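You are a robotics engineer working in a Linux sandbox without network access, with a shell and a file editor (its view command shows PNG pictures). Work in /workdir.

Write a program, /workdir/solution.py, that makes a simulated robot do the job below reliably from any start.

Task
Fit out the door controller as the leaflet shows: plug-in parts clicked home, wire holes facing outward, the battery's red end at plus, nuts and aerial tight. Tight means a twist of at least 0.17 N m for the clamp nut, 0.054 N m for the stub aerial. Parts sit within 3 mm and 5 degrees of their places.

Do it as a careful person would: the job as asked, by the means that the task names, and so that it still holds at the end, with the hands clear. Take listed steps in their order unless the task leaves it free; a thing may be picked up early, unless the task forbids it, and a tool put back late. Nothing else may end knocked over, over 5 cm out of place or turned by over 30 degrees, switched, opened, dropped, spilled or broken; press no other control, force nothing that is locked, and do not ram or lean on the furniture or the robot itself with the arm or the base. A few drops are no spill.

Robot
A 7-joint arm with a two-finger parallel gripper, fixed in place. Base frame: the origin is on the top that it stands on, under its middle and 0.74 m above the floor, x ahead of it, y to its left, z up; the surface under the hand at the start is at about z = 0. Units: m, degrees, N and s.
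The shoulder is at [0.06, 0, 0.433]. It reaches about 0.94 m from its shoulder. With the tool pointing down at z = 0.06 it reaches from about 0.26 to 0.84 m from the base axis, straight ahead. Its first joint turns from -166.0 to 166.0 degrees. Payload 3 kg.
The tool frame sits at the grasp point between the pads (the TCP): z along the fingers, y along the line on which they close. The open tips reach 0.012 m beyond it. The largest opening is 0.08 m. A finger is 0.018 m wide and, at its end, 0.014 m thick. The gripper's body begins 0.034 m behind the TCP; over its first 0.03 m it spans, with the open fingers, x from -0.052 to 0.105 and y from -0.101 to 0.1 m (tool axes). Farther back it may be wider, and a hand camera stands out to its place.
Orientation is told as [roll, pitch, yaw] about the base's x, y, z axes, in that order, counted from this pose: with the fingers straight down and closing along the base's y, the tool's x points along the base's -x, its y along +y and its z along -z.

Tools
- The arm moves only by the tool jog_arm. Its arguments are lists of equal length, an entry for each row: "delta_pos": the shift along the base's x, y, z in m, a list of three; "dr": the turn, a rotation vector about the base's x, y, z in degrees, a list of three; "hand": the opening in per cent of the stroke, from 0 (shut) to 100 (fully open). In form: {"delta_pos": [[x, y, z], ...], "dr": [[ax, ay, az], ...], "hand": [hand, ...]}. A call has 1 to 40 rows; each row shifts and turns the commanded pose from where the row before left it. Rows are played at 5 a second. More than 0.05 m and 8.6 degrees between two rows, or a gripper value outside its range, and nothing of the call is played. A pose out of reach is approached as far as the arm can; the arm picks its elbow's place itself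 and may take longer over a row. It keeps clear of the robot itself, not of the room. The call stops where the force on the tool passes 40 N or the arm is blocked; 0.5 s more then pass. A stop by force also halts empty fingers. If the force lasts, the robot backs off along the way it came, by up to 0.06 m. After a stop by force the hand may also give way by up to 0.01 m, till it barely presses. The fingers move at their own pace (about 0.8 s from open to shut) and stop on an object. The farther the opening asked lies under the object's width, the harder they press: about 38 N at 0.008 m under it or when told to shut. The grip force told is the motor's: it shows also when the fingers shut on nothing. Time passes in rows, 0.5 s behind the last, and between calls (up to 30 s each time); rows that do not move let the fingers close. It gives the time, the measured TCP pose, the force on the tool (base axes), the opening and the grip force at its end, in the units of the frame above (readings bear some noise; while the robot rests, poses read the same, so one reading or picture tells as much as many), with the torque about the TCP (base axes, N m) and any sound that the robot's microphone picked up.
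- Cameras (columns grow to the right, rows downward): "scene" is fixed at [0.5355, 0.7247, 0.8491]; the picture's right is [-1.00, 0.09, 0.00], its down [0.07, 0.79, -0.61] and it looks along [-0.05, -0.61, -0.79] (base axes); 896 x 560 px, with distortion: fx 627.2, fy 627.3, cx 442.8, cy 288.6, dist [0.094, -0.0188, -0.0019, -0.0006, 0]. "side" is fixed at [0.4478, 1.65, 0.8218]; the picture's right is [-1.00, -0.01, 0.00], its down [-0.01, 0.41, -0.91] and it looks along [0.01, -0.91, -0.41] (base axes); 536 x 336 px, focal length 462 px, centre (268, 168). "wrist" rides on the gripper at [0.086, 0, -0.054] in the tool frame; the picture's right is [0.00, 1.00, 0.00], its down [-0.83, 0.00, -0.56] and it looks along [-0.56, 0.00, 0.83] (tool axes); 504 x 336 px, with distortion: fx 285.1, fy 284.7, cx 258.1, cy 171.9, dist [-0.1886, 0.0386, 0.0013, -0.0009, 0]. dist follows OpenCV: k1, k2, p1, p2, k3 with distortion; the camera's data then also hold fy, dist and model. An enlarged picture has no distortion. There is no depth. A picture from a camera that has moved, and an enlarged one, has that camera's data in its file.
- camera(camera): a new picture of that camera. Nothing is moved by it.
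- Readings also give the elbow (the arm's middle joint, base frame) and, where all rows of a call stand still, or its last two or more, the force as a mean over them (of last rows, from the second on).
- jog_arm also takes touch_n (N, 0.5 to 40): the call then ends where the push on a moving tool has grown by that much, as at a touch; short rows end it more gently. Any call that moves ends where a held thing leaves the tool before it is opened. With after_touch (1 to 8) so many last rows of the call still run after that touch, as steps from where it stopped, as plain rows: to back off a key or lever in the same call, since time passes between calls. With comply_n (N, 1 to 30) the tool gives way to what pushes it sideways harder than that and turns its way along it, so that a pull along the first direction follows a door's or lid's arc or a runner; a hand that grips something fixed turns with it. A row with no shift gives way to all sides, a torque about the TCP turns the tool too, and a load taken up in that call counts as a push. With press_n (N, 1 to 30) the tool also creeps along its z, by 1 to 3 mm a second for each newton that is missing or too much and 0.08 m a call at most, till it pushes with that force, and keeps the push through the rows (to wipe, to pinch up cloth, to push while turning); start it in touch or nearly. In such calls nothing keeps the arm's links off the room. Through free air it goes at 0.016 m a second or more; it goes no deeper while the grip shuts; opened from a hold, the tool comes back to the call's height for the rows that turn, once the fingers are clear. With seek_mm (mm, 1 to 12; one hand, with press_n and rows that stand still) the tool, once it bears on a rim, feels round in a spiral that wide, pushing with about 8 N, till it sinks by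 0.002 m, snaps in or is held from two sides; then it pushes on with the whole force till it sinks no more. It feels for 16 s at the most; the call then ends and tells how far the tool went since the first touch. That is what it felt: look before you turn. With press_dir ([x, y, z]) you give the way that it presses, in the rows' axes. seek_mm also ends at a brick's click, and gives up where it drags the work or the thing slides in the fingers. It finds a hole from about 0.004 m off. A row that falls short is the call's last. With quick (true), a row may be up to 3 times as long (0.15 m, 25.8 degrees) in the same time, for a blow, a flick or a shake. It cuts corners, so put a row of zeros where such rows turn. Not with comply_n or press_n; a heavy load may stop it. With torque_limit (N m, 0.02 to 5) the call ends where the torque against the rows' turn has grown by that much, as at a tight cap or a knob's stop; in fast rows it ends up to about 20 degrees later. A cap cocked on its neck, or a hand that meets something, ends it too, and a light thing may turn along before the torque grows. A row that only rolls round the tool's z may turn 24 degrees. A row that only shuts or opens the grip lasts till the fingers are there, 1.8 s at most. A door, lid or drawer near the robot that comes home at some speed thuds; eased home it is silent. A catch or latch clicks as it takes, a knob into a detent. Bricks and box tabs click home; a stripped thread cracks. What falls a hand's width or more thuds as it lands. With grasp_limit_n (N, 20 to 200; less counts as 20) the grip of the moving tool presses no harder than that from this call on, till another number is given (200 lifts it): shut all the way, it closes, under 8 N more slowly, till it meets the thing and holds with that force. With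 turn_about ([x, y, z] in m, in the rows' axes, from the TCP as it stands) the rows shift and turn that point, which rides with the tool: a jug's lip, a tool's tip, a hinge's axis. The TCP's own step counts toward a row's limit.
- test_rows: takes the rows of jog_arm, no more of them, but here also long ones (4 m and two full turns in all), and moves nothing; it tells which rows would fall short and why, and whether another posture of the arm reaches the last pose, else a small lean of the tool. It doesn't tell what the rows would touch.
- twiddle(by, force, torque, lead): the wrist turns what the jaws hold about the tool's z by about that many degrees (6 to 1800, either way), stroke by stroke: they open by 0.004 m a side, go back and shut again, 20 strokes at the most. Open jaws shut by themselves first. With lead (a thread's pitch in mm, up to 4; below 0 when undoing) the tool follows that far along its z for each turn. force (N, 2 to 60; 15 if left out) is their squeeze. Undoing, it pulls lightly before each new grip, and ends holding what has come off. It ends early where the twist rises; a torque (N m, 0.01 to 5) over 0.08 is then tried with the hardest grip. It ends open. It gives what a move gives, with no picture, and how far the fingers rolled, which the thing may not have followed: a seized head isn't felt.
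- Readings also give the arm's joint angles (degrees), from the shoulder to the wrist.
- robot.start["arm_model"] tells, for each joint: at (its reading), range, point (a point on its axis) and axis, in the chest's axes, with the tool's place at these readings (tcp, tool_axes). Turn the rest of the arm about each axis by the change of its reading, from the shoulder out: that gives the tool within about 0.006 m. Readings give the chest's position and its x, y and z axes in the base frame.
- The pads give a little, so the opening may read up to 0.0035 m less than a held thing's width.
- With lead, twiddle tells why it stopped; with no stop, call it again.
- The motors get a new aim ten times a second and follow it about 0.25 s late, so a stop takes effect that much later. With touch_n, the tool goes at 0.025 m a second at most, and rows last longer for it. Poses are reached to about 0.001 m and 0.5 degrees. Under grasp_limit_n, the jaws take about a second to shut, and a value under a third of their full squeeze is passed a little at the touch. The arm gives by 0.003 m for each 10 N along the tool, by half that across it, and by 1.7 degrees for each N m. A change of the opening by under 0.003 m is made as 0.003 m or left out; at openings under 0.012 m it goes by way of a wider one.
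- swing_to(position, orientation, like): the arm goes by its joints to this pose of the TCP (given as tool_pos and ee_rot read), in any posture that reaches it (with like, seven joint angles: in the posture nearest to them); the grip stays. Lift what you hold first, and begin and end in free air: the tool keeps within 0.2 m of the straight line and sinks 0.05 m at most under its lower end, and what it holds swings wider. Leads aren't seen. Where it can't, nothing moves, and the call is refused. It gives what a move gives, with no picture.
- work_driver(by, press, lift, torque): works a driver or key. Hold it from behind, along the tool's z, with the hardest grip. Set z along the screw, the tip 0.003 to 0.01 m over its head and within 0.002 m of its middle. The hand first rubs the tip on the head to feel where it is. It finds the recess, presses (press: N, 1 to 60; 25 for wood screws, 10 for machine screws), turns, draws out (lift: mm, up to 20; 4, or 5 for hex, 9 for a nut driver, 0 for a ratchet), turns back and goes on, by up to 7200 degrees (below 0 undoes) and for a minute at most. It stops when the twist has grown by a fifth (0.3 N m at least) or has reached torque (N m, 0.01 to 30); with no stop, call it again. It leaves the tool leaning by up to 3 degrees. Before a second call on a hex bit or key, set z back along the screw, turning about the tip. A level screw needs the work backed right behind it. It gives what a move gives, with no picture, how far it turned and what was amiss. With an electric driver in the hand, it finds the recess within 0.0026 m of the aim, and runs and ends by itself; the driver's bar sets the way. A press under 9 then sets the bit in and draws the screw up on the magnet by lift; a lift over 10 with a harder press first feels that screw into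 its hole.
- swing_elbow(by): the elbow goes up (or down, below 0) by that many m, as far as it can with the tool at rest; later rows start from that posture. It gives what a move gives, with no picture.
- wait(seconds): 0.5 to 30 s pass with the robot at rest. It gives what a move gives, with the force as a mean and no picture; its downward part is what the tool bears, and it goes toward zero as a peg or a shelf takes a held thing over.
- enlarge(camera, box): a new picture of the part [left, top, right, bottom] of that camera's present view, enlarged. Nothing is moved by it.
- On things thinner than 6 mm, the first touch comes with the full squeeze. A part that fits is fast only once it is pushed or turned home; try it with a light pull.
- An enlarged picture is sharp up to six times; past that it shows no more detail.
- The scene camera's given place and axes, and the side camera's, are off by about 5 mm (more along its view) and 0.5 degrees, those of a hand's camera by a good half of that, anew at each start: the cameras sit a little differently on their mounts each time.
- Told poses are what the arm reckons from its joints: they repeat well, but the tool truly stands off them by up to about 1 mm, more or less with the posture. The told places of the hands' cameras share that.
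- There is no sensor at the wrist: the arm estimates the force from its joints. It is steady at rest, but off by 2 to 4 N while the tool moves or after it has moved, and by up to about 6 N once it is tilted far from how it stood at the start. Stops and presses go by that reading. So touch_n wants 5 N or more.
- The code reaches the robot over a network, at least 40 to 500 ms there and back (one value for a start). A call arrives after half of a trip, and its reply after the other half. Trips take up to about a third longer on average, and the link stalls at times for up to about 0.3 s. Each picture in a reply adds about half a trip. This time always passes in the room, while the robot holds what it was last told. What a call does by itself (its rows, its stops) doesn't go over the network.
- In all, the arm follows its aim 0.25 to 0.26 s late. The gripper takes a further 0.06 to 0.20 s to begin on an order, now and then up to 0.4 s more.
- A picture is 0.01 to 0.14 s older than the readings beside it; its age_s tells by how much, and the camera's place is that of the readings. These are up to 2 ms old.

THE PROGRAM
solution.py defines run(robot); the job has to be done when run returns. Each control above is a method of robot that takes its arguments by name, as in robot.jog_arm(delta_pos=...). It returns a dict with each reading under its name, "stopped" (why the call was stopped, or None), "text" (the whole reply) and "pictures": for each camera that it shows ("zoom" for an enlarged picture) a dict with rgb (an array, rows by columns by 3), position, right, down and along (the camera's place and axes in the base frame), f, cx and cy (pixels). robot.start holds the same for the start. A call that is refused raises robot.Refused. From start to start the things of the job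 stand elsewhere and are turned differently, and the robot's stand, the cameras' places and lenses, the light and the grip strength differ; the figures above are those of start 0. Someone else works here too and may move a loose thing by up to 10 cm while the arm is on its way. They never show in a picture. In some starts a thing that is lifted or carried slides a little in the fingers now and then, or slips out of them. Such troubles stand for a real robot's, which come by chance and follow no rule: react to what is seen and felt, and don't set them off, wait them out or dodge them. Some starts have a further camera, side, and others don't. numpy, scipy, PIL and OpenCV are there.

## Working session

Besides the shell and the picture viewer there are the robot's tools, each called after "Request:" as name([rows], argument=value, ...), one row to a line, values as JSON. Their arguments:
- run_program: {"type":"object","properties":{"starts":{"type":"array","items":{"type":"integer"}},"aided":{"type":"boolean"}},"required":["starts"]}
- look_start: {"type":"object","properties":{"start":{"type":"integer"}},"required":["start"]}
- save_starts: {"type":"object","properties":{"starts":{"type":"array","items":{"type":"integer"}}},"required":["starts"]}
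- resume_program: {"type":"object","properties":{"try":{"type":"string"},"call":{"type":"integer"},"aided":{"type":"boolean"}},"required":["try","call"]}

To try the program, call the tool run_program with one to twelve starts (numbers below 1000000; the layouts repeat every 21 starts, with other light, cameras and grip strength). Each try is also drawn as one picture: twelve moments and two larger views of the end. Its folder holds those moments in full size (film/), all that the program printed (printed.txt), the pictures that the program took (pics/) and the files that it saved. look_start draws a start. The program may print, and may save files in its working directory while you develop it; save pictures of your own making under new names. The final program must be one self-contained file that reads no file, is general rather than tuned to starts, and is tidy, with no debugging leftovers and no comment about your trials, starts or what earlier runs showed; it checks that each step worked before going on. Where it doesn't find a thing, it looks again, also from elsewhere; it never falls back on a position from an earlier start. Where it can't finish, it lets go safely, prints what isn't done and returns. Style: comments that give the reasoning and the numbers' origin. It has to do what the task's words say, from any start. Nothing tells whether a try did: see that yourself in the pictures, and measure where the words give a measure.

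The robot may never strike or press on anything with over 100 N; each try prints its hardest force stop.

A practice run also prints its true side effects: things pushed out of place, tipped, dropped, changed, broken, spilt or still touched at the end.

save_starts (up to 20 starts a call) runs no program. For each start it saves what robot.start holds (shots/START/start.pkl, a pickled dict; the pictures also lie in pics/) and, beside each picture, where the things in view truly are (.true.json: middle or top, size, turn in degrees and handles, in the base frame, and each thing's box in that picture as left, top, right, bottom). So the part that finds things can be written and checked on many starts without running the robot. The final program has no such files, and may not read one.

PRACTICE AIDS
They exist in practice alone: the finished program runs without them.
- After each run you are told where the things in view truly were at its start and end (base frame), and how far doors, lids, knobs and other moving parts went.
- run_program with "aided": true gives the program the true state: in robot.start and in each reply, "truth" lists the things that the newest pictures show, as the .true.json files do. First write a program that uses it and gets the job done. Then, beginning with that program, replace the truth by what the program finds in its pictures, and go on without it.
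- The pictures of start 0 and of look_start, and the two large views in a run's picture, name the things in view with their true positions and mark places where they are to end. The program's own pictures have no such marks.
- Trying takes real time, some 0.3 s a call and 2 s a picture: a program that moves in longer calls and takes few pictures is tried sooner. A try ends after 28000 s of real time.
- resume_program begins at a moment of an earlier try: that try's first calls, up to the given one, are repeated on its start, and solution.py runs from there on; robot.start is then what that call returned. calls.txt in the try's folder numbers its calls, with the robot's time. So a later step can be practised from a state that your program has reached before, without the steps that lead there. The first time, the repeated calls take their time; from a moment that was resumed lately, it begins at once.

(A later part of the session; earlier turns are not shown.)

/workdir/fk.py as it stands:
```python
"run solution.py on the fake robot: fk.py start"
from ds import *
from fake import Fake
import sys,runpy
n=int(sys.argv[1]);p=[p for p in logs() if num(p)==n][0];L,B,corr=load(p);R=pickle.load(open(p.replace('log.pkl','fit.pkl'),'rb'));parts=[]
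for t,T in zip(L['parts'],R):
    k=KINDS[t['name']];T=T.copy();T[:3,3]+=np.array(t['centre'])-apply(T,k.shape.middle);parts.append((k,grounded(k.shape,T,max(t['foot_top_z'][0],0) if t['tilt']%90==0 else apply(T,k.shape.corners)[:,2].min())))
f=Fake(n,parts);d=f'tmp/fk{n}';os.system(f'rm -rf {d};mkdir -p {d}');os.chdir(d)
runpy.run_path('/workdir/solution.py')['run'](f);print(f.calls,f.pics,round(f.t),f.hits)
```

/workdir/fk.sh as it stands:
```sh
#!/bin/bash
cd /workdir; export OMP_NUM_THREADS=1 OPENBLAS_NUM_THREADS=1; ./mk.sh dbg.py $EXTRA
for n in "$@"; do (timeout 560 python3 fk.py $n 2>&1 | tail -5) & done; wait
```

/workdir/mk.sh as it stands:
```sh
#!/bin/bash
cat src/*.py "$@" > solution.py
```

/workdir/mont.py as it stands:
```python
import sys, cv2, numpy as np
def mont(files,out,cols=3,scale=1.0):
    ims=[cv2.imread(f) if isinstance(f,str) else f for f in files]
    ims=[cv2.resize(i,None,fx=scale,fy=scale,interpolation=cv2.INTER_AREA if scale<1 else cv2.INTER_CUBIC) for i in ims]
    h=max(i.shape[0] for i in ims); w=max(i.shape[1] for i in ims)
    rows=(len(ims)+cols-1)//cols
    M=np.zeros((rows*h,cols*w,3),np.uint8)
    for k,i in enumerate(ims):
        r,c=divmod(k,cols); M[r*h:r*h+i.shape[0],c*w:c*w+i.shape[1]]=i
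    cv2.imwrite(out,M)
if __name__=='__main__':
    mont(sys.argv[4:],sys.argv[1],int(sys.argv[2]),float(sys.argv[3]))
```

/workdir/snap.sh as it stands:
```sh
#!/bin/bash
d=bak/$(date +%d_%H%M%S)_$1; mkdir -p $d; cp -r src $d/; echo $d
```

```bash
cd /workdir && cat src/f_arm.py src/e_room.py && cat dbg.py
```

```text
# ---------------------------------------------------------------- moving and taking pictures

class Trouble(Exception):
    """A step did not go as planned."""


class Slipped(Trouble):
    """The part has left the fingers."""


STROKE = 0.08
GIVE = 0.3 * MM  # how far the arm gives along the tool for each newton
PULL = 15  # N; more than the battery's weight and the force reading's error together, less than lifts the chassis


class Arm:
    """The robot's controls in terms of poses, with the latest readings.

    T is the TCP's measured pose; aim is the commanded one, which rows start from. T wanders round it by some tenths of a mm.
    """

    def __init__(self, robot):
        self.robot, self.joints = robot, Joints(robot.start)
        self.load, self.clicked = np.zeros((0, 3)), False
        self.read(robot.start)
        self.asked = self.opening
        lens = robot.start['pictures']['wrist']
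        self.lens = np.array([[lens['f'], 0, lens['cx']], [0, lens.get('fy', lens['f']), lens['cy']], [0, 0, 1]])
        self.distortion, self.frame = np.array(lens.get('dist', np.zeros(5)), float), np.array(lens['rgb'].shape[1::-1])
        self.mount = inv(self.T) @ self.told_camera(lens)
        self.correction = pose()

    @staticmethod
    def told_camera(picture):
        U, _, V = np.linalg.svd(np.array([picture['right'], picture['down'], picture['along']]).T)
        return pose(picture['position'], U @ V)

    def read(self, reply, aim=None):
        """Takes in the reply to a move that was aimed at a pose. Gives why it ended early, or an empty text."""
        self.T = pose(reply['tool_pos'], Rotation.from_euler('xyz', reply['ee_rot'], degrees=True).as_matrix() @ DOWN)
        self.q, self.opening = np.array(reply['joint angles']), reply['opening']
        self.clicked |= 'snap' in str(reply.get('heard'))
        self.stopped = reply.get('stopped') or 'out of reach' * ('out of reach' in reply.get('text', ''))
        self.aim = self.T if self.stopped or aim is None else aim
        if len(self.load) and self.asked == 0 and ('left the tool' in self.stopped or self.opening < 0.002):
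            raise Slipped('the part slipped out of the fingers')
        return self.stopped

    def slide(self, T, speed=0.025, **options):
        """A straight move at the opening last asked for. Gives why it ended early, or an empty text."""
        start, step = self.aim, difference(T, self.aim)
        # Five rows a second, and at most 6 degrees in a row.
        count = int(np.clip(np.ceil(max(np.linalg.norm(step[:3]) * 5 / speed, np.degrees(np.linalg.norm(step[3:])) / 6)), 1, 40))
        self.read(self.robot.jog_arm(delta_pos=[(step[:3] / count).tolist()] * count, dr=[np.degrees(step[3:] / count).tolist()] * count,
                                     hand=[float(np.clip(100 * self.asked / STROKE, 0, 100))] * count, **options), T)
        if 'as much as was asked' in self.stopped and step[:3].any():
            # After a touch the commanded pose stays on the line, as far along as the tool got.
            self.aim = nudged(start, step * ((self.T - start)[:3, 3] @ step[:3]) / (step[:3] @ step[:3]))
        return self.stopped

    def jaws(self, opening):
        self.asked = opening
        self.slide(self.aim)

    def sink(self, T, force, speed=0.025):
        """Feels its way down to T. Gives the height that is left."""
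        left = np.inf
        # The estimated force can mistake the joints' friction for a touch, but hardly twice at one height.
        for _ in range(4):
            before, stopped = left, self.slide(T, speed, touch_n=force)
            left = self.T[2, 3] - T[2, 3]
            if not stopped or left < MM or before - left < 0.7 * MM:
                break
        return left

    def push(self, T, force):
        """Presses down towards T with about that force, and eases off again. Gives the height that is left."""
        # A stop comes 0.3 s late; at 8 mm/s that is 8 N more.
        if not self.slide(shifted(T, -Z * (MM + force * GIVE)), 0.008, touch_n=min(force, 40)):
            left = self.T[2, 3] - T[2, 3]
            self.slide(shifted(self.aim, Z * (self.T[2, 3] - self.aim[2, 3])), 0.05)
            return left
        return self.T[2, 3] - T[2, 3]

    def outline(self):
        """Points of the fingers and of what they hold, in the tool's frame."""
        return np.vstack([fingers(self.opening, FINGER_SKIN[::2]), self.load])

    def headroom(self, room, T):
        """How far the hand has to rise from T to be well over everything."""
        return 0.024 - room.gap(T[None], np.vstack([HAND_SKIN, self.outline()]), 15)[0]

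    def rise(self, room, least=0.0):
        """Straight up, by `least` or as far as it takes to be well over everything."""
        height = max(least, self.headroom(room, self.T))
        if height > 0.004 and self.slide(shifted(self.aim, Z * height), touch_n=PULL) not in ('', 'out of reach'):
            raise Trouble('the hand is held back')

    def swing(self, T, q):
        angles = Rotation.from_matrix(T[:3, :3] @ DOWN).as_euler('xyz', degrees=True)
        try:
            self.read(self.robot.swing_to(position=T[:3, 3].tolist(), orientation=angles.tolist(), like=q.tolist()), T)
        except self.robot.Refused:
            # The same way in short straight pieces, with the arm picking its elbow's place itself.
            between = np.linspace(self.q, q, int(np.abs(q - self.q).max() / 10) + 2)[1:-1]
            for U in (*self.joints.chain(between)[0], T):
                if self.slide(U, 0.06):
                    break
        if self.stopped:
            raise Trouble(f'stopped on the way: {self.stopped}')

    def travel(self, room, T, q):
        """Through free air to the TCP pose T, in the posture q. Tells whether there is a way."""
        self.rise(room)
        way = room.low_route(self.q, q, self.outline()) if len(self.load) else None
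        if way is None:
            way = room.route(self.q, q, self.outline())
        if way is not None:
            for posture in [leg for ends in zip([self.q, *way], way) for leg in self.joints.legs(*ends)][:-1]:
                self.swing(self.joints.chain(posture)[0], posture)
            self.swing(T, q)
        return way is not None

    def pixel(self, point):
        """Where a point lies in the wrist camera's raw picture, and its distance along the view."""
        c = apply(inv(self.T @ self.mount @ self.correction), point)
        if c[2] < 0.02 or np.hypot(c[0], c[1]) > 1.3 * c[2]:
            return np.full(2, -1.0), c[2]
        return cv2.projectPoints(c[None], np.zeros(3), np.zeros(3), self.lens, self.distortion)[0].ravel(), c[2]

    def photo(self, point, radius):
        """An enlarged picture of a ball round a point."""
        centre, distance = self.pixel(point)
        # Past six times an enlargement shows no more.
        size = self.frame * np.clip(2 * radius * self.lens[1, 1] / max(distance, 0.02) / self.frame[1], 1 / 6, 1)
        return self.enlarge(np.clip(centre - size / 2, 0, self.frame - size), size)

    def quarters(self):
        """All that the wrist camera sees, in four pictures that overlap a little."""
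        return [self.enlarge(0.46 * self.frame * corner, 0.54 * self.frame) for corner in itertools.product((0, 1), repeat=2)]

    def enlarge(self, corner, size):
        box = np.r_[corner, corner + size].round().astype(int).tolist()
        picture = self.robot.enlarge(camera='wrist', box=box)['pictures']['zoom']
        # The robot counts pixels from the picture's corner, this program from the first pixel's middle.
        view = View(picture['rgb'], picture['f'], [picture['cx'] - 0.5, picture['cy'] - 0.5], self.told_camera(picture))
        view.told, view.T = view.T, view.T @ self.correction
        # The arm goes on settling by up to 1 mm after a move, so the camera's pose is the newest news of the tool's.
        self.T = view.told @ inv(self.mount)
        view.blockers = [(FINGER, self.T @ side @ pose(Y * self.opening / 2)) for side in TWO_WAYS]
        return view

    def look_at(self, room, point, distance, earlier=(), apart_by=35.0, steepest=45.0, rolls=()):
        """Brings the wrist camera to face a point, from a direction at least `apart_by` degrees from the `earlier` ones.

        rolls are earlier directions of the picture's right, which the new one has to differ from. Tells whether it got there.
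        """
        rays = [Z] + [turn(Z, a) @ turn(Y, tilt) @ Z for tilt in (20, 33, 45) if tilt <= steepest for a in range(0, 360, 30)]
        rays = np.array([r for r in rays if all(r @ unit(e) < np.cos(np.radians(apart_by)) for e in earlier)]).reshape(-1, 3)
        cameras = []
        for far in distance * np.array([1.0, 1.25, 1.6]):
            # What stands beside the point must not hide the point's surroundings either.
            round_it = point + 0.015 * np.array([Z / 2, X, Y, -X, -Y])[:, None]
            clear = room.in_sight(point + far * rays, round_it).sum(0)
            for ray in rays[clear >= max(clear.max(initial=0) - 1, 2)]:
                right = unit(np.cross(Y, ray))
                facing = np.c_[right, np.cross(-ray, right), -ray]
                cameras += [pose(point + far * ray, facing @ spin(2, roll)) for roll in range(0, 360, 30)]
        cameras = np.array([c for c in cameras if all(c[:3, 0] @ r < 0.55 for r in rolls)]).reshape(-1, 4, 4)
        T = cameras @ inv(self.mount)
        free = (room.gap(T, np.vstack([HAND_OUTLINE, fingers(STROKE, FINGER.corners), self.load]), 15) > 0.04) & (T[:, 2, 2] < -0.4)
        T, cameras = T[free], cameras[free]
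        q, cost = room.reach(T, self.q, 15.0)
        cost += 1.2 * (np.linalg.norm(cameras[:, :3, 3] - point, axis=1) / distance - 1)
        return any(self.travel(room, T[k], q[k]) for k in np.argsort(cost)[:6] if np.isfinite(cost[k]))


# ---------------------------------------------------------------- what is in the hand's way

class Room:
    """The height of everything on the table, on a 1 mm grid round `centre`.

    A height map has no overhangs, so wherever the hand is free it can also rise straight up.
    """

    CELLS, UNIT = 1400, 0.1 * MM

    def __init__(self, joints, centre, things=(), heights=None, lid=0.0):
        self.joints, self.centre = joints, np.asarray(centre)[:2]
        self.origin = self.centre - self.CELLS * MM / 2
        self.heights = np.zeros((self.CELLS, self.CELLS), np.int16) if heights is None else heights.copy()
        self.spread = {0: self.heights}
        # The lid is the height of whatever may stand anywhere without being known.
        self.lid = lid
        for shape, T in things:
            for piece in shape.pieces:
                self.stamp(piece, T)

    def with_things(self, things, lid=0.0):
        return Room(self.joints, self.centre, things, self.heights, lid)

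    def spots(self, every=1):
        """The middles of the cells, at their heights."""
        x, y = np.meshgrid(*(self.origin[:, None] + (np.arange(0, self.CELLS, every) + 0.5) * MM), indexing='ij')
        return np.stack([x, y, self.heights[::every, ::every] * self.UNIT], -1)

    def stamp(self, piece, T):
        corners = (apply(T, piece.corners)[:, :2] - self.origin) / MM
        (i0, j0), (i1, j1) = np.clip([np.floor(corners.min(0)), np.ceil(corners.max(0))], 0, self.CELLS).astype(int)
        x, y = self.origin[0] + (np.arange(i0, i1)[:, None] + 0.5) * MM, self.origin[1] + (np.arange(j0, j1) + 0.5) * MM
        top, bottom = np.full((i1 - i0, j1 - j0), 2.0), np.full((i1 - i0, j1 - j0), -2.0)
        for a, b, c, d in piece.planes @ inv(T):
            level = -(a * x + b * y + d) / (c if abs(c) > 1e-6 else 1e-6)
            top, bottom = (np.minimum(top, level), bottom) if c > -1e-6 else (top, np.maximum(bottom, level))
        patch = self.heights[i0:i1, j0:j1]
        patch[:] = np.maximum(patch, np.where(top >= bottom, top / self.UNIT, 0))

    def height(self, points, margin=0):
        """The greatest height within `margin` mm of each point."""
        if margin not in self.spread:
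            size = 2 * margin + 1
            disc = cv2.getStructuringElement(cv2.MORPH_ELLIPSE if margin < 9 else cv2.MORPH_RECT, (size, size))
            self.spread[margin] = cv2.dilate(self.heights, disc)
        cell = ((points[..., :2] - self.origin) / MM).astype(np.int32).clip(0, self.CELLS - 1)
        return self.spread[margin][cell[..., 0], cell[..., 1]] * self.UNIT

    def gap(self, T, points, margin):
        """For each pose, how far the points carried by it stay above everything within `margin` mm of them."""
        batches = (place(T[i:i + 200], points) for i in range(0, len(T), 200))
        gaps = [(p[..., 2] - np.maximum(self.height(p, margin), self.lid)).min(-1) for p in batches]
        return np.concatenate(gaps) if gaps else np.zeros(0)

    def arm_gap(self, q):
        """How far the arm stays from the room and from itself."""
        if 'balls' not in self.spread:
            coarse = self.heights.reshape(self.CELLS // 10, 10, -1, 10).max((1, 3)) * self.UNIT
            distance = np.maximum(np.hypot(*np.mgrid[-8:9, -8:9]) * 0.01 - 0.02, 0)
            cap = np.sqrt(np.maximum(BALL ** 2 - distance ** 2, 0))
            self.spread['balls'] = ndimage.grey_dilation(coarse, footprint=distance <= BALL, structure=cap, mode='nearest')
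        T, balls = self.joints.chain(q)
        cell = ((balls[..., :2] - self.origin) / 0.01).astype(int).clip(0, self.CELLS // 10 - 1)
        above = (balls[..., 2] - np.maximum(self.spread['balls'][cell[..., 0], cell[..., 1]], self.lid + BALL)).min(-1)
        return np.minimum(above, self.joints.self_gap(q, T, balls))

    def postures(self, T, near, step):
        """Postures for each TCP pose, and their costs (infinite if not free); `near` favours short moves."""
        q = self.joints.postures(T, step)
        cost = np.nan_to_num(self.joints.strain(q), nan=np.inf)
        if near is not None:
            way = np.abs(q - near)
            cost = cost + np.nan_to_num(way.max(-1) / 250 + way.sum(-1) / 1500)
        # Where there are many poses, only the cheapest dozen of each are worth the test for collisions.
        order = np.argsort(cost, 1)[:, :max(12, 600 // max(len(T), 1))]
        q, cost = np.take_along_axis(q, order[..., None], 1), np.take_along_axis(cost, order, 1)
        real = np.isfinite(cost)
        gap = self.arm_gap(q[real])
        cost[real] += np.where(gap > 0.008, 0.5 * np.maximum(1 - gap / 0.035, 0), np.inf)
        return q, cost

    def reach(self, T, near=None, step=10.0):
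        """The best posture for each TCP pose, and its cost."""
        q, cost = self.postures(T, near, step)
        best = cost.argmin(1)
        return q[np.arange(len(T)), best], cost[np.arange(len(T)), best]

    def approach(self, T, height, near):
        """Up to three unlike postures, the best first, at a height over the TCP pose T, from which the arm can sink to it."""
        (low, high), cost = self.postures(np.array([T, shifted(T, Z * height)]), near, 3.0)
        change = np.nan_to_num(np.abs(high[:, None] - low).max(-1), nan=np.inf)
        total, found = cost[1] + np.where(change < 15 + 250 * height, cost[0] + change / 40, np.inf).min(1), []
        while len(found) < 3 and np.isfinite(total.min()):
            found.append(high[total.argmin()])
            total[np.abs(high - found[-1]).max(1) < 30] = np.inf
        return found

    def way_is_free(self, q0, q1, load):
        """Whether hand, load (points in the tool's frame) and arm stay clear while the joints run evenly from q0 to q1."""
        share = np.linspace(0, 1, int(np.abs(q1 - q0).max() / 1.5) + 3)[:, None]
        q = q0 + share * (q1 - q0)
        T = self.joints.chain(q)[0]
        # The ends may be as tight as they are; away from them the way has to be wide.
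        from_end = np.minimum(np.abs(q - q0).max(1), np.abs(q - q1).max(1))
        points, arm = np.vstack([HAND_SKIN, load]), self.arm_gap(q)
        tight, wide = self.gap(T[from_end <= 4], points, 4), self.gap(T[from_end > 4], points, 15)
        return ((tight > min(tight[0] - 0.002, 0.003)).all() and (wide > 0.02).all()
                and (arm > np.minimum(min(arm[0] - 0.002, 0) + 0.001 * from_end, 0.01)).all())

    def low_route(self, q0, q1, load):
        """Postures from q0 to q1 that keep the load low and over the table, in case it slips out; None if they are not free."""
        legs = int(np.abs(q1 - q0).max() / 30) + 1
        share = np.linspace(0, 1, 8 * legs + 1)[:, None]
        even = q0 + share * (q1 - q0)
        T = self.joints.chain(even)[0]
        # The hand turns as evenly running joints would turn it, but goes straight, only keeping its distance from the robot.
        line = (T[0, :3, 3] + share * (T[-1, :3, 3] - T[0, :3, 3]) - self.joints.shoulder)[:, :2]
        out = np.linalg.norm(line, axis=1)
        T[:, :2, 3] = self.joints.shoulder[:2] + line * np.maximum(min(out[0], out[-1], 0.38) / out, 1)[:, None]
        ends = T[[0, -1], 2, 3]
        T[:, 2, 3] = ndimage.maximum_filter1d(T[:, 2, 3] + 0.032 - self.gap(T, np.vstack([HAND_SKIN, load]), 15), 17)
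        found = self.joints.postures(T[::8], 2.0)
        way = found[np.arange(legs + 1), np.nan_to_num(((found - even[::8, None]) ** 2).sum(-1), nan=np.inf).argmin(1)]
        # Straight up at the start, or straight down at the end, only where that is more than a little.
        first, last = T[[0, -1], 2, 3] - ends < 0.012
        way = np.vstack([q0, way[int(first):legs + 1 - int(last)], q1])
        if np.isfinite(way).all() and all(np.abs(b - a).max() < 75 and self.way_is_free(a, b, load) for a, b in zip(way, way[1:])):
            return way[1:]
        return None

    def route(self, q0, q1, load):
        """The postures to swing through from q0 to q1: straight if that is free, else up, over and down."""
        nodes = [q0, q1]
        ends = self.joints.chain(np.array(nodes))[0]
        for rise in (0.05, 0.13, 0.25):
            for q, T in zip((q0, q1), ends):
                found, cost = self.reach(shifted(T, rise * Z)[None], q, 4.0)
                nodes += [found[0]] if np.isfinite(cost[0]) else []
        # Easy postures with the hand 0.4 m over the table, 0.42 m out, join whatever else cannot be joined.
        bearings = np.degrees(np.arctan2(*(ends[:, 1::-1, 3] - self.joints.shoulder[1::-1]).T))
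        nodes += [np.array([bearing, -15, 0, 140, 0, 55, roll]) for bearing, roll in
                  zip(np.linspace(*bearings, 3), np.linspace(q0[6], q1[6], 3))]
        # Postures strewn between the ends and those lead out of tight corners.
        rng = np.random.default_rng(0)
        share = rng.random((40, 7)) / 2 + rng.random((40, 1)) / 2
        strewn = np.vstack([q + share * (easy - q) for q, easy in ((q0, nodes[-3]), (q1, nodes[-1]))])
        gap = self.gap(self.joints.chain(strewn)[0], np.vstack([HAND_OUTLINE, load]), 15)
        nodes = np.vstack([nodes, strewn[(gap > 0.06) & (self.arm_gap(strewn) > 0.025)][::4]])
        seconds = 1 + np.abs(nodes[:, None] - nodes).max(-1) / 40
        free = {}
        while True:
            time, before = dijkstra(seconds, indices=0, return_predecessors=True)
            if not np.isfinite(time[1]):
                return None
            way = [1]
            while way[0] != 0:
                way.insert(0, before[way[0]])
            for a, b in zip(way, way[1:]):
                if (a, b) not in free:
                    free[a, b] = self.way_is_free(nodes[a], nodes[b], load)
                if not free[a, b]:
                    seconds[a, b] = np.inf
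                    break
            else:
                return nodes[way[1:]]

    def in_sight(self, eyes, points, clear=0.03):
        """Which eyes have a free line to which points (the two broadcast), not counting its last `clear` m."""
        way = eyes - points
        along = clear + np.linspace(0, 1, 30) ** 1.7 * (np.linalg.norm(way, axis=-1, keepdims=True) - clear)
        line = points[..., None, :] + unit(way)[..., None, :] * along[..., None]
        past_robot = np.linalg.norm(line[..., :2] - self.joints.shoulder[:2], axis=-1) > 0.09
        return ((line[..., 2] > self.height(line, 4)) & past_robot).all(-1)


# ======== development only: logging wrappers
import pickle,time,os
_out=open('out.txt','w');_t0=time.time();_S={'n':0,'t':0,'img':0}
np.set_printoptions(precision=2,suppress=True,linewidth=200)
def P(*x): print(_S['n'],round(_S['t']),*x,file=_out,flush=True)
U6=np.array([1e3,1e3,1e3,57.3,57.3,57.3])
def _pack(v): return dict(jpg=cv2.imencode('.png',v.rgb)[1],f=v.f,c=v.centre,T=v.T,told=v.told,bl=[b[1] for b in v.blockers])
def _draw(view,shape,T,bl=()):
    im=(255*(view.rgb/255.)**.7).astype(np.uint8)[:,:,::-1].copy();i=shape.visible(T,view,bl)
    a=view.project(apply(T,shape.points[i]-shape.strokes[i]*.25));b=view.project(apply(T,shape.points[i]+shape.strokes[i]*.25))
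    for p,q in zip((a*16).astype(int).tolist(),(b*16).astype(int).tolist()): cv2.line(im,p,q,(255,0,255),1,cv2.LINE_AA,4)
    return im
_tf=open('truth.txt','w')
def _truth(r):
    try:
        t=r.get('truth') or [];t=t['things'] if isinstance(t,dict) else t;key=_S.get('kind','? ?').split()
        for x in t:
            if key[0] in x['name'] and key[-1] in x['name']: print(_S['n'],x['name'],x.get('centre'),x.get('yaw'),x.get('tilt'),x.get('foot_top_z'),file=_tf,flush=True)
    except Exception as e: print(repr(e),file=_tf)
def _save(tag,im,obj=None):
    _S['img']+=1;n=f"d{_S['img']:03d}_{tag}".replace(' ','_');cv2.imwrite(n+'.jpg',im)
    if obj is not None: pickle.dump(obj,open(n+'.pkl','wb'))
    return n[:4]
class _Robot:
    def __init__(s,r): s.r=r;s.start=r.start;s.Refused=r.Refused;s.calls=open('texts.txt','w')
    def __getattr__(s,k):
        f=getattr(s.r,k)
        def g(**a):
            _S['n']+=1
            if _S['t']>_S.get('cap',3000) and not _S.get('capped'): _S['capped']=1;P('TIME CAP');raise TimeoutError('cap')
            try: r=f(**a)
            except s.Refused as e: P('  REFUSED',k,str(e)[:150],'from',_S.get('q'),a if k=='swing_to' else '');raise
            _S['t']=r.get('time_s',_S['t']);_S['q']=r.get('joint angles');o={x:y for x,y in a.items() if x not in('delta_pos','dr','hand','position','orientation','like','box','camera')}
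            if k=='enlarge': _truth(r)
            else:
                print(_S['n'],k,o,np.sum(a.get('delta_pos',[[0]]),0)*1e3,a.get('hand',[''])[-1],r['text'].replace('\n',' | '),file=s.calls,flush=True)
                extra={x:y for x,y in r.items() if x not in('stopped','text','time_s','tool_pos','ee_rot','ft_force','ft_torque','opening','finger_force','joint angles','elbow','pictures','chest position','chest axes','truth','stops so far','mean force') and not x.startswith(('joints allow','stopped in'))}
                if o or r.get('stopped') or extra: P('   ',k[:3],o,(np.sum(a.get('delta_pos',[[0]]),0)*1e3).round(1),'z',round(r['tool_pos'][2]*1e3,1),'F',r['ft_force'],'o',round(r['opening']*1e3,1),str(r.get('stopped') or '')[:60],str(extra or '')[:200])
            return r
        return g
def _wrap(owner,name,after):
    f=owner[name] if isinstance(owner,dict) else getattr(owner,name)
    def g(*a,**k):
        t=time.process_time()
        try: r=f(*a,**k)
        except Trouble as e: P('TROUBLE in',name,e);raise
        if after: after(r,time.process_time()-t,*a,**k)
        return r
    owner.__setitem__(name,g) if isinstance(owner,dict) else setattr(owner,name,g)
_G=globals()
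def _a(r,dt,kind,views,white,things,seeds,shifts):
    n=_save('study_'+kind.name,np.hstack([_draw(v,kind.shape,r[0],things)[:,86:418] for v in views]),dict(kind=kind.name,views=[_pack(v) for v in views],T=r[0],white=white,seed=seeds[0],shifts=shifts))
    P('  interpret',n,kind.name,len(views),'score',round(float(r[1])),'lead',round(min(float(r[2]),999)),r[3],(apply(r[0],kind.shape.middle)*1e3).round(1),'up',r[0][2,:3],round(dt,1))
_wrap(_G,'interpret',_a)
def _a(r,dt,shape,T,views,sigmas,prior=None,blockers=()):
    who=__import__('sys')._getframe(2).f_code.co_name
    if who in('interpret','calibrate','find_leaflet'): return
    if who=='interpret': return
    n=_save(who,np.hstack([_draw(v,shape,r[0],blockers) for v in views]),dict(views=[_pack(v) for v in views],T=T,R=r[0],prior=prior))
    d=difference(r[0],T);c=apply(T,shape.middle) if shape is not CHASSIS else views[0].on_level(views[0].size/2,.025)
    d[:3]=apply(r[0]@inv(T),c)-c;P('  ',who,n,(d*U6).round(1))
_wrap(_G,'refine',_a)
_judge=judge
def judge(*a):
    f=_judge(*a)
    def g(U): r=f(U);_S.setdefault('sh',[]).append(r);return r
    return g
_wrap(Job,'look_again',lambda *a:P('     shares',np.round(_S.pop('sh',[9])[-1],2)))
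_wrap(_G,'match_board',lambda r,dt,*a:P('match_board',round(r[1],2)))
def _a(r,dt,T,stations,c):
    P('calibrate',len(stations),r[0][:3,3]*1e3,round(np.degrees(np.arctan2(r[0][1,0],r[0][0,0])),2),difference(r[1],pose())*U6,round(dt,1))
    pickle.dump(dict(T=T,stations=[[_pack(v) for v in s] for s in stations],r=r),open('cal.pkl','wb'))
_wrap(_G,'calibrate',_a)
def _a(r,dt,part,*a):
    if r is None: return P('PLAN none',part.kind.name,round(dt,1))
    g=r.grasp;lean=lambda H:round(np.degrees(np.arccos(min(-H[2,2],1)))*np.sign(H[2,0]+1e-9))
    P('PLAN',part.kind.name,'up',part.T[2,:3],'width',round(r.width*1e3,1),round(r.opening*1e3),'at',(g[:3,3]*1e3).round(1),'lean',lean(r.hand),'SNATCH' if r.goal is None else (lean(r.goal@g),'SEAT' if r.seats else f'stage {(r.goal[:2,3]*1e3).round()} up {r.goal[2,:3]}'),round(dt,1))
_wrap(_G,'plan',_a);_wrap(_G,'snatch',_a)
_chk=Hold.check
def _check(h):
    T0=h.T;_S['sh']=[];r=_chk(h);d=difference(h.T,T0);c=h.kind.shape.middle;d[:3]=apply(h.T,c)-apply(T0,c)
    P('   CHECK',r,np.array(_S.pop('sh')),'moved' if d.any() else '',(d*U6).round(1) if d.any() else '');return r
Hold.check=_check
_wrap(Arm,'push',lambda r,dt,a,T,f:P('   PUSH',f,'left',round(r*1e3,1),'clicked',a.clicked))
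_wrap(Job,'line_up',lambda r,dt,j,seat:P('   LINEUP shift',((r-seat)[:3,3]*1e3).round(1)))
_wrap(Job,'enter',lambda r,dt,j,seat,f:P('   ENTERED at',((r-seat)[:3,3]*1e3).round(1),'off',(((j.arm.T@j.hold.T)-seat)[:3,3]*1e3).round(1)))
_wrap(Job,'screw',lambda r,dt,j,seat:P('   SCREWED',j.hold.part.screwed))
_wrap(Job,'recover',lambda r,dt,j,t:P('RECOVERED from',t))
_wrap(Bench,'off_seat',lambda r,dt,b,p:P('   off_seat',round(r[0]*1e3,1),round(r[1]*1e3,1),round(r[2],1)) if r[0]<.02 else None)
_wrap(Room,'low_route',lambda r,dt,*a:P('   low_route',None if r is None else len(r),round(dt,1)))
def _state(b): return dict(board=b.board,leaflet=b.leaflet,white=b.white,table=b.table,heap=b.heap,corr=b.arm.correction,parts=[(p.T,p.fitted) for p in b.parts],heights=b.cluttered.heights,centre=b.cluttered.centre)
def _dump(b,name):
    import zlib;open(name,'wb').write(zlib.compress(pickle.dumps(_state(b)),1))
_wrap(Bench,'take_stock',lambda r,dt,b:(P('stock missing',[p.kind.name for p in b.parts if p.T is None],round(dt),'MB',__import__('resource').getrusage(0).ru_maxrss//1024),_dump(b,'stock.pkz')))
_wrap(Bench,'survey',lambda r,dt,b,*a:P('survey',len(r)//4,round(dt)))
_wrap(Bench,'__init__',lambda r,dt,b,*a:P('bench',round(dt)))
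_wrap(Job,'fit',lambda r,dt,j,p:(P('FITTED' if p.fitted else 'LEFT' if p.screwed else 'FAILED',p.kind.name,'cpu',round(time.process_time()),'real',round(time.time()-_t0)),_dump(j.bench,f'state{j.bench.parts.index(p):02d}.pkz')))
def _a(r,dt,room,q0,q1,load):
    if r is None:
        import zlib;P('   NO ROUTE',_S['n'],q0,q1);open(f"noroute{_S['n']}.pkz",'wb').write(zlib.compress(pickle.dumps((room.centre,room.heights,room.lid,q0,q1,load)),1))
_wrap(Room,'route',_a)
_fit=Job.fit
def _f(j,p): _S['kind']=p.kind.name;return _fit(j,p)
Job.fit=_f
_work=Job.work
def _w(j):
    try: _work(j)
    except Exception: P(__import__('traceback').format_exc());raise
Job.work=_w
for _n in('take','put','seat'): _wrap(Job,_n,None)
_wrap(Bench,'find_again',lambda r,dt,b,p:P('find_again',p.kind.name,r))
_run=run
def run(robot): _run(_Robot(robot))
```

```bash
cd /workdir && ./snap.sh nuts2 && ./fk.sh 1 12
```

```text
bak/29_213515_nuts2
All parts are fitted.
779 251 1158 []
All parts are fitted.
833 265 1225 []
```

```bash
cd /workdir && cat ds.py dv.py truth.py | cut -c1-260 && cat t29.py | cut -c1-260 && cat t35.py | cut -c1-260 && ls runs | tr '\n' ' '
```

```text
from dv import *
from truth import board as tboard, things as tthings
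def unpack(d,corr=None):
    v=View(cv2.imdecode(d['jpg'],1),d['f'],d['c'],d['T'] if corr is None else d['told']@corr);v.told=d['told'];v.blockers=[(FINGER,T) for T in d['bl']];return v
def logs(): return sorted(glob.glob('/workdir/runs/01[0-2]_start*/log.pkl'),key=lambda p:int(p.split('start')[1].split('/')[0]))
def num(p): return int(p.split('start')[1].split('/')[0])
KINDS={'red plug-in fuse':RED_FUSE,'purple plug-in fuse':PURPLE_FUSE,'grey terminal plug':GREY_PLUG,'blue terminal plug':BLUE_PLUG,'green terminal plug':GREEN_PLUG,'orange terminal plug':ORANGE_PLUG,'lock relay':RELAY,'radio module':RADIO,'speech card':CARD,'s
def load(p):
    L=pickle.load(open(p,'rb'));B,corr=pickle.load(open(p.replace('log.pkl','cal.pkl'),'rb'));return L,B,corr
def sq(im,n=160): return cv2.resize(im,(n,n),interpolation=cv2.INTER_AREA) if im.size else np.zeros((n,n,3),np.uint8)
import json,zlib
def state(path): return pickle.loads(zlib.decompress(open(path,'rb').read()))
def runview(d,n,corr,opening=.08):
    j=json.load(open(f'{d}/pics/{n:03d}_zoom.json'));j['rgb']=cv2.imread(f'{d}/pics/{n:03d}_zoom.png')[:,:,::-1].copy();v=mkview(j,corr);v.told=campose(j)
    H=v.told@inv(CAMERA);v.blockers=[(FINGER,H@s@pose(Y*opening/2)) for s in TWO_WAYS];return v
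def runviews(d,a,b,corr): return [runview(d,n,corr) for n in range(a,b+1) if os.path.exists(f'{d}/pics/{n:03d}_zoom.json')]
class _A: pass
def mkbench(S,n=0):
    b=Bench.__new__(Bench);b.arm=_A();b.arm.joints=Joints(pickle.load(open('/workdir/shots/0/start.pkl','rb')));b.arm.correction=S['corr']
    b.board,b.leaflet,b.white,b.table,b.heap=S['board'],S['leaflet'],S['white'],S['table'],S['heap'];b.parts=[Part(*s) for s in STEPS]
    for p,(T,f) in zip(b.parts,S['parts']): p.T,p.fitted=T,f
    b.bare=Room(b.arm.joints,S['centre'],b.fixed());b.cluttered=Room(b.arm.joints,S['centre'],(),S['heights']);return b
"dev helpers: load the sources, views from logs, overlays"
import glob,pickle,os,time
for _f in sorted(glob.glob('/workdir/src/*.py')): exec(compile(open(_f).read(),_f,'exec'))
from mont import mont
def campose(pic):
    U,_,V=np.linalg.svd(np.array([pic['right'],pic['down'],pic['along']]).T); return pose(pic['position'],U@V)
def mkview(pic,corr=np.eye(4),off=0.5):
    return View(pic['rgb'],pic['f'],[pic['cx']-off,pic['cy']-off],campose(pic)@corr)
def overlay(view,items,k=2,edges=False,gamma=0.7,crop=None):
    im=(255*(view.rgb/255.)**gamma).astype(np.uint8)[:,:,::-1]
    im=cv2.resize(im,None,fx=k,fy=k,interpolation=cv2.INTER_CUBIC)
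    f=lambda p:tuple(np.round(((p+0.5)*k-0.5)*16).astype(int).tolist())
    if edges:
        for p,w in zip(view.edges[0],view.edges[2]): cv2.circle(im,f(p),0,(0,int(255*w),255),-1,shift=4)
    for it in items:
        sh,T=it[:2]; i=sh.visible(T,view,it[2] if len(it)>2 else ())
        a=view.project(apply(T,sh.points[i]-sh.strokes[i]*.3));b=view.project(apply(T,sh.points[i]+sh.strokes[i]*.3))
        for p,q in zip(a,b): cv2.line(im,f(p),f(q),(255,0,255) if len(it)<4 else it[3],1,cv2.LINE_AA,4)
    if crop is not None:
        c=(view.project(crop[0])*k).astype(int); r=int(crop[1]*view.scale(crop[0])*k)
        im=im[max(0,c[1]-r):c[1]+r,max(0,c[0]-r):c[0]+r]
    return im
def explained(shape,T,view,sigma=0.15,blockers=()):
    i=shape.visible(T,view,blockers)
    if len(i)<4: return 0
    found,off,J,l=match(shape,T,view,i,sigma*MM)
    return (np.minimum(found,1.2*l)*np.exp(-0.5*(off/(sigma*MM))**2)).sum()/MM
def skewm(d): return np.array([[0,-d[2],d[1]],[d[2],0,-d[0]],[-d[1],d[0],0]])
def joint(items,corr,sigmas,zprior=None):
    "items: [shape,T,views(with .T0)] ; returns corr"
    for sg in sigmas:
        n=len(items);A=np.zeros((6+6*n,)*2);b=np.zeros(6+6*n)
        A[:6,:6]+=np.diag(1/np.array([.003]*3+[.006]*3)**2); b[:6]-=A[:6,:6]@difference(corr,np.eye(4))
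        for k,it in enumerate(items):
            sh,T,V=it[:3]
            for v in V:
                v.T=v.T0@corr
                I,p=evidence(sh,T,v,sh.visible(T,v),sg)
                R=v.T0[:3,:3];G=np.zeros((6,6+6*n));G[:3,:3]=-R;G[:3,3:6]=skewm(T[:3,3]-v.eye)@R;G[3:,3:6]=-R;G[:,6+6*k:12+6*k]=np.eye(6)
                A+=G.T@I@G;b+=G.T@p
            A[6+6*k:12+6*k,6+6*k:12+6*k]+=np.diag(np.repeat([1,sh.radius],3)/(4*sg*MM))**2
            if len(it)>3 and it[3] is not None:
                A[8+6*k,8+6*k]+=1/(0.0002)**2; b[8+6*k]+=(it[3]-apply(T,sh.middle)[2])/(0.0002)**2
        x=np.linalg.solve(A,b);corr=nudged(corr,x[:6])
        for k,it in enumerate(items): it[1]=nudged(it[1],x[6+6*k:12+6*k])
    for it in items:
        for v in it[2]: v.T=v.T0@corr
    return corr
def fitdims(make,par,sets,names=None,rounds=(0.5,0.3,0.2,0.15,0.12),free=True,show=True):
    "sets: list of [T,view] each with own pose. Gauss-Newton on dims by numeric derivative of stroke points"
    par=dict(par);names=names or list(par)
    for sg in rounds:
      for rep in range(2):
        sh=make(**par);D=[]
        for k in names:
            s2=make(**{**par,k:par[k]+0.02})
            tr=cKDTree(np.c_[s2.points,0.003*np.abs(unit(s2.strokes)),0.002*s2.sides.sum(1)]);d,j=tr.query(np.c_[sh.points,0.003*np.abs(unit(sh.strokes)),0.002*sh.sides.sum(1)])
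            dd=s2.points[j]-sh.points;t=unit(sh.strokes);dd-=t*(dd*t).sum(1,keepdims=True);dd[np.linalg.norm(dd,axis=1)>0.1*MM]=0
            D.append(dd/0.02)
        D=np.array(D);A=np.eye(len(names))*1/(3*sg)**2;b=np.zeros(len(names));keep=[]
        for st in sets:
            T,v=st[:2];i=sh.visible(T,v)
            if len(i)<4: keep.append(None);continue
            found,off,J,l=match(sh,T,v,i,sg*MM);w=np.minimum(found,1.5*l)/(4*MM)/(sg*MM)**2
            Jd=np.einsum('knc,nc->nk',D[:,i]@T[:3,:3].T,J[:,:3])
            P=np.diag(1/np.array([0.0003]*3+[0.004]*3)**2)*(1 if free else 1e4)
            Ai=np.linalg.inv((J.T*w)@J+P);bp=(J.T*w)@off+P@difference(st[2],T);C=(J.T*w)@Jd
            A+=(Jd.T*w)@Jd-C.T@Ai@C;b+=(Jd.T*w)@off-C.T@Ai@bp;keep.append((Ai,bp,C))
        x=np.linalg.solve(A,b)
        for k,d in zip(names,x): par[k]+=d
        for st,kp in zip(sets,keep):
            if kp: st[0]=nudged(st[0],kp[0]@(kp[1]-kp[2]@x))
    sd=np.sqrt(np.diag(np.linalg.inv(A)))
    if show: print(' '.join(f'{k}={par[k]:.2f}'+('?' if s>0.1 else '') for k,s in zip(names,sd)))
    return par
def defaults(f):
    import inspect
    return {k:p.default for k,p in inspect.signature(f).parameters.items() if isinstance(p.default,(int,float))}
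import json,collections,numpy as np
def things(s):
    th={}
    for ss in (s%21,s%21+21):
        for c in ['scene','wrist','side']:
            try: d=json.load(open(f'/workdir/shots/{ss}/pics/000_{c}.true.json'))
            except: continue
            for t in d['things']:
                if ss!=s and 'plug' in t['name'] and False: continue
                th[(t['name'],tuple(np.round(t.get('centre',[0]),2)))]=t
    return list(th.values())
def board(s):
    "centre xy and yaw of the chassis, from the aerial which always stands at the same place"
    T=things(s)
    a=[t for t in T if t['name']=='stub aerial'][0]
    y=np.radians(a['yaw']); R=np.array([[np.cos(y),-np.sin(y)],[np.sin(y),np.cos(y)]])
    return np.array(a['centre'][:2])-R@np.array([0.2998,0.0948]),a['yaw'],R
from ds import *
S=state('runs/014_start15/stock.pkz');b=mkbench(S)
part=[p for p in b.parts if p.kind is RELAY and p.middle[1]<-.5][0];room=b.room([part])
print(part.T[:3,:3].round(2))
res=[]
for lean,roll in itertools.product((-30,-20,-10,0,10,20,30,40,45,50,55,60,65),(-30,-20,-10,0,10,20,30)):
    Rs=np.array([spin(2,yaw)@spin(1,lean)@spin(0,roll)@DOWN for yaw in range(0,360,5)])
    T=np.tile(pose(part.middle+Z*.012),(len(Rs),1,1));T[:,:3,:3]=Rs
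    ok=np.isfinite(room.reach(T)[1])
    for k in np.flatnonzero(ok):
        R=Rs[k];off=np.array(list(itertools.product((-.012,-.006,0,.006,.012),(-.02,-.01,0,.01,.02),(-.006,-.012,-.018))))
        H=np.tile(pose(R=R),(len(off),1,1));H[:,:3,3]=part.middle+off@R.T
        g=room.gap(H,HAND_SKIN,3);f=room.gap(H,fingers(.08,FINGER_SKIN),1);i=np.flatnonzero((g>.002)&(f>.0007))
        if len(i):
            c=room.reach(H[i])[1]
            for j in np.flatnonzero(np.isfinite(c)): res.append((5*k,lean,roll,*(off[i[j]]*1e3),g[i[j]]*1e3,c[j],H[i[j],2,3]*1e3))
res=np.array(res);np.set_printoptions(precision=1,suppress=True,linewidth=150);print(len(res));
for key in np.unique(res[:,:3],axis=0):
    r=res[(res[:,:3]==key).all(1)];print(key,len(r),r[np.argmin(r[:,-1])][3:])
from ds import *
for run in sorted(glob.glob('runs/01[45]_start*')):
    S=state(run+'/stock.pkz');b=mkbench(S);part=b.parts[9]
    for p in b.parts[:9]: p.T,p.fitted=b.board@p.seat,True
    part.T=grounded(CARD.shape,b.board@pose([-.19,.05,0],turn(Z,25)@upright(Y)),.008);line=run[5:]
    for k in range(3):
        t=time.time();room,room_with,seat=b.room([part]),b.room(),b.board@part.seat
        m=plan(part,room,room_with,seat,stages_for(CARD,room,b.board,b.open_spots(room,seat[:3,3])),[],3-k)
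        if m is None: line+=' NONE';break
        lean=lambda H:round(np.degrees(np.arccos(min(-H[2,2],1)))*np.sign(H[2,0]+1e-9))
        line+=f" | {lean(m.hand)}->{lean(m.goal@m.grasp)} pad {(apply(m.grasp,Z*PAD_MIDDLE)*1e3).round(1)} {(apply(inv(b.board)@m.goal,CARD.shape.middle)*1e3).round()} {time.time()-t:.0f}s"
        if m.seats: break
        part.T=m.goal
    print(line)
003_start1 004_start0 005_start7 006_start1 006_start3 007_start0 008_start0 008_start2 008_start5 009_start0 009_start1 009_start12 009_start2 009_start5 009_start8 010_start0 010_start1 010_start12 010_start2 010_start5 010_start8 011_start0 011_start12 012_start10 012_start11 012_start13 012_start14 012_start3 012_start4 012_start6 012_start7 012_start9 013_start1 013_start15 013_start16 013_start17 013_start18 013_start2 013_start5 013_start8 014_start1 014_start15 014_start16 014_start17 014_start18 014_start2 014_start5 014_start8 015_start12 015_start17 015_start19 015_start2 
```

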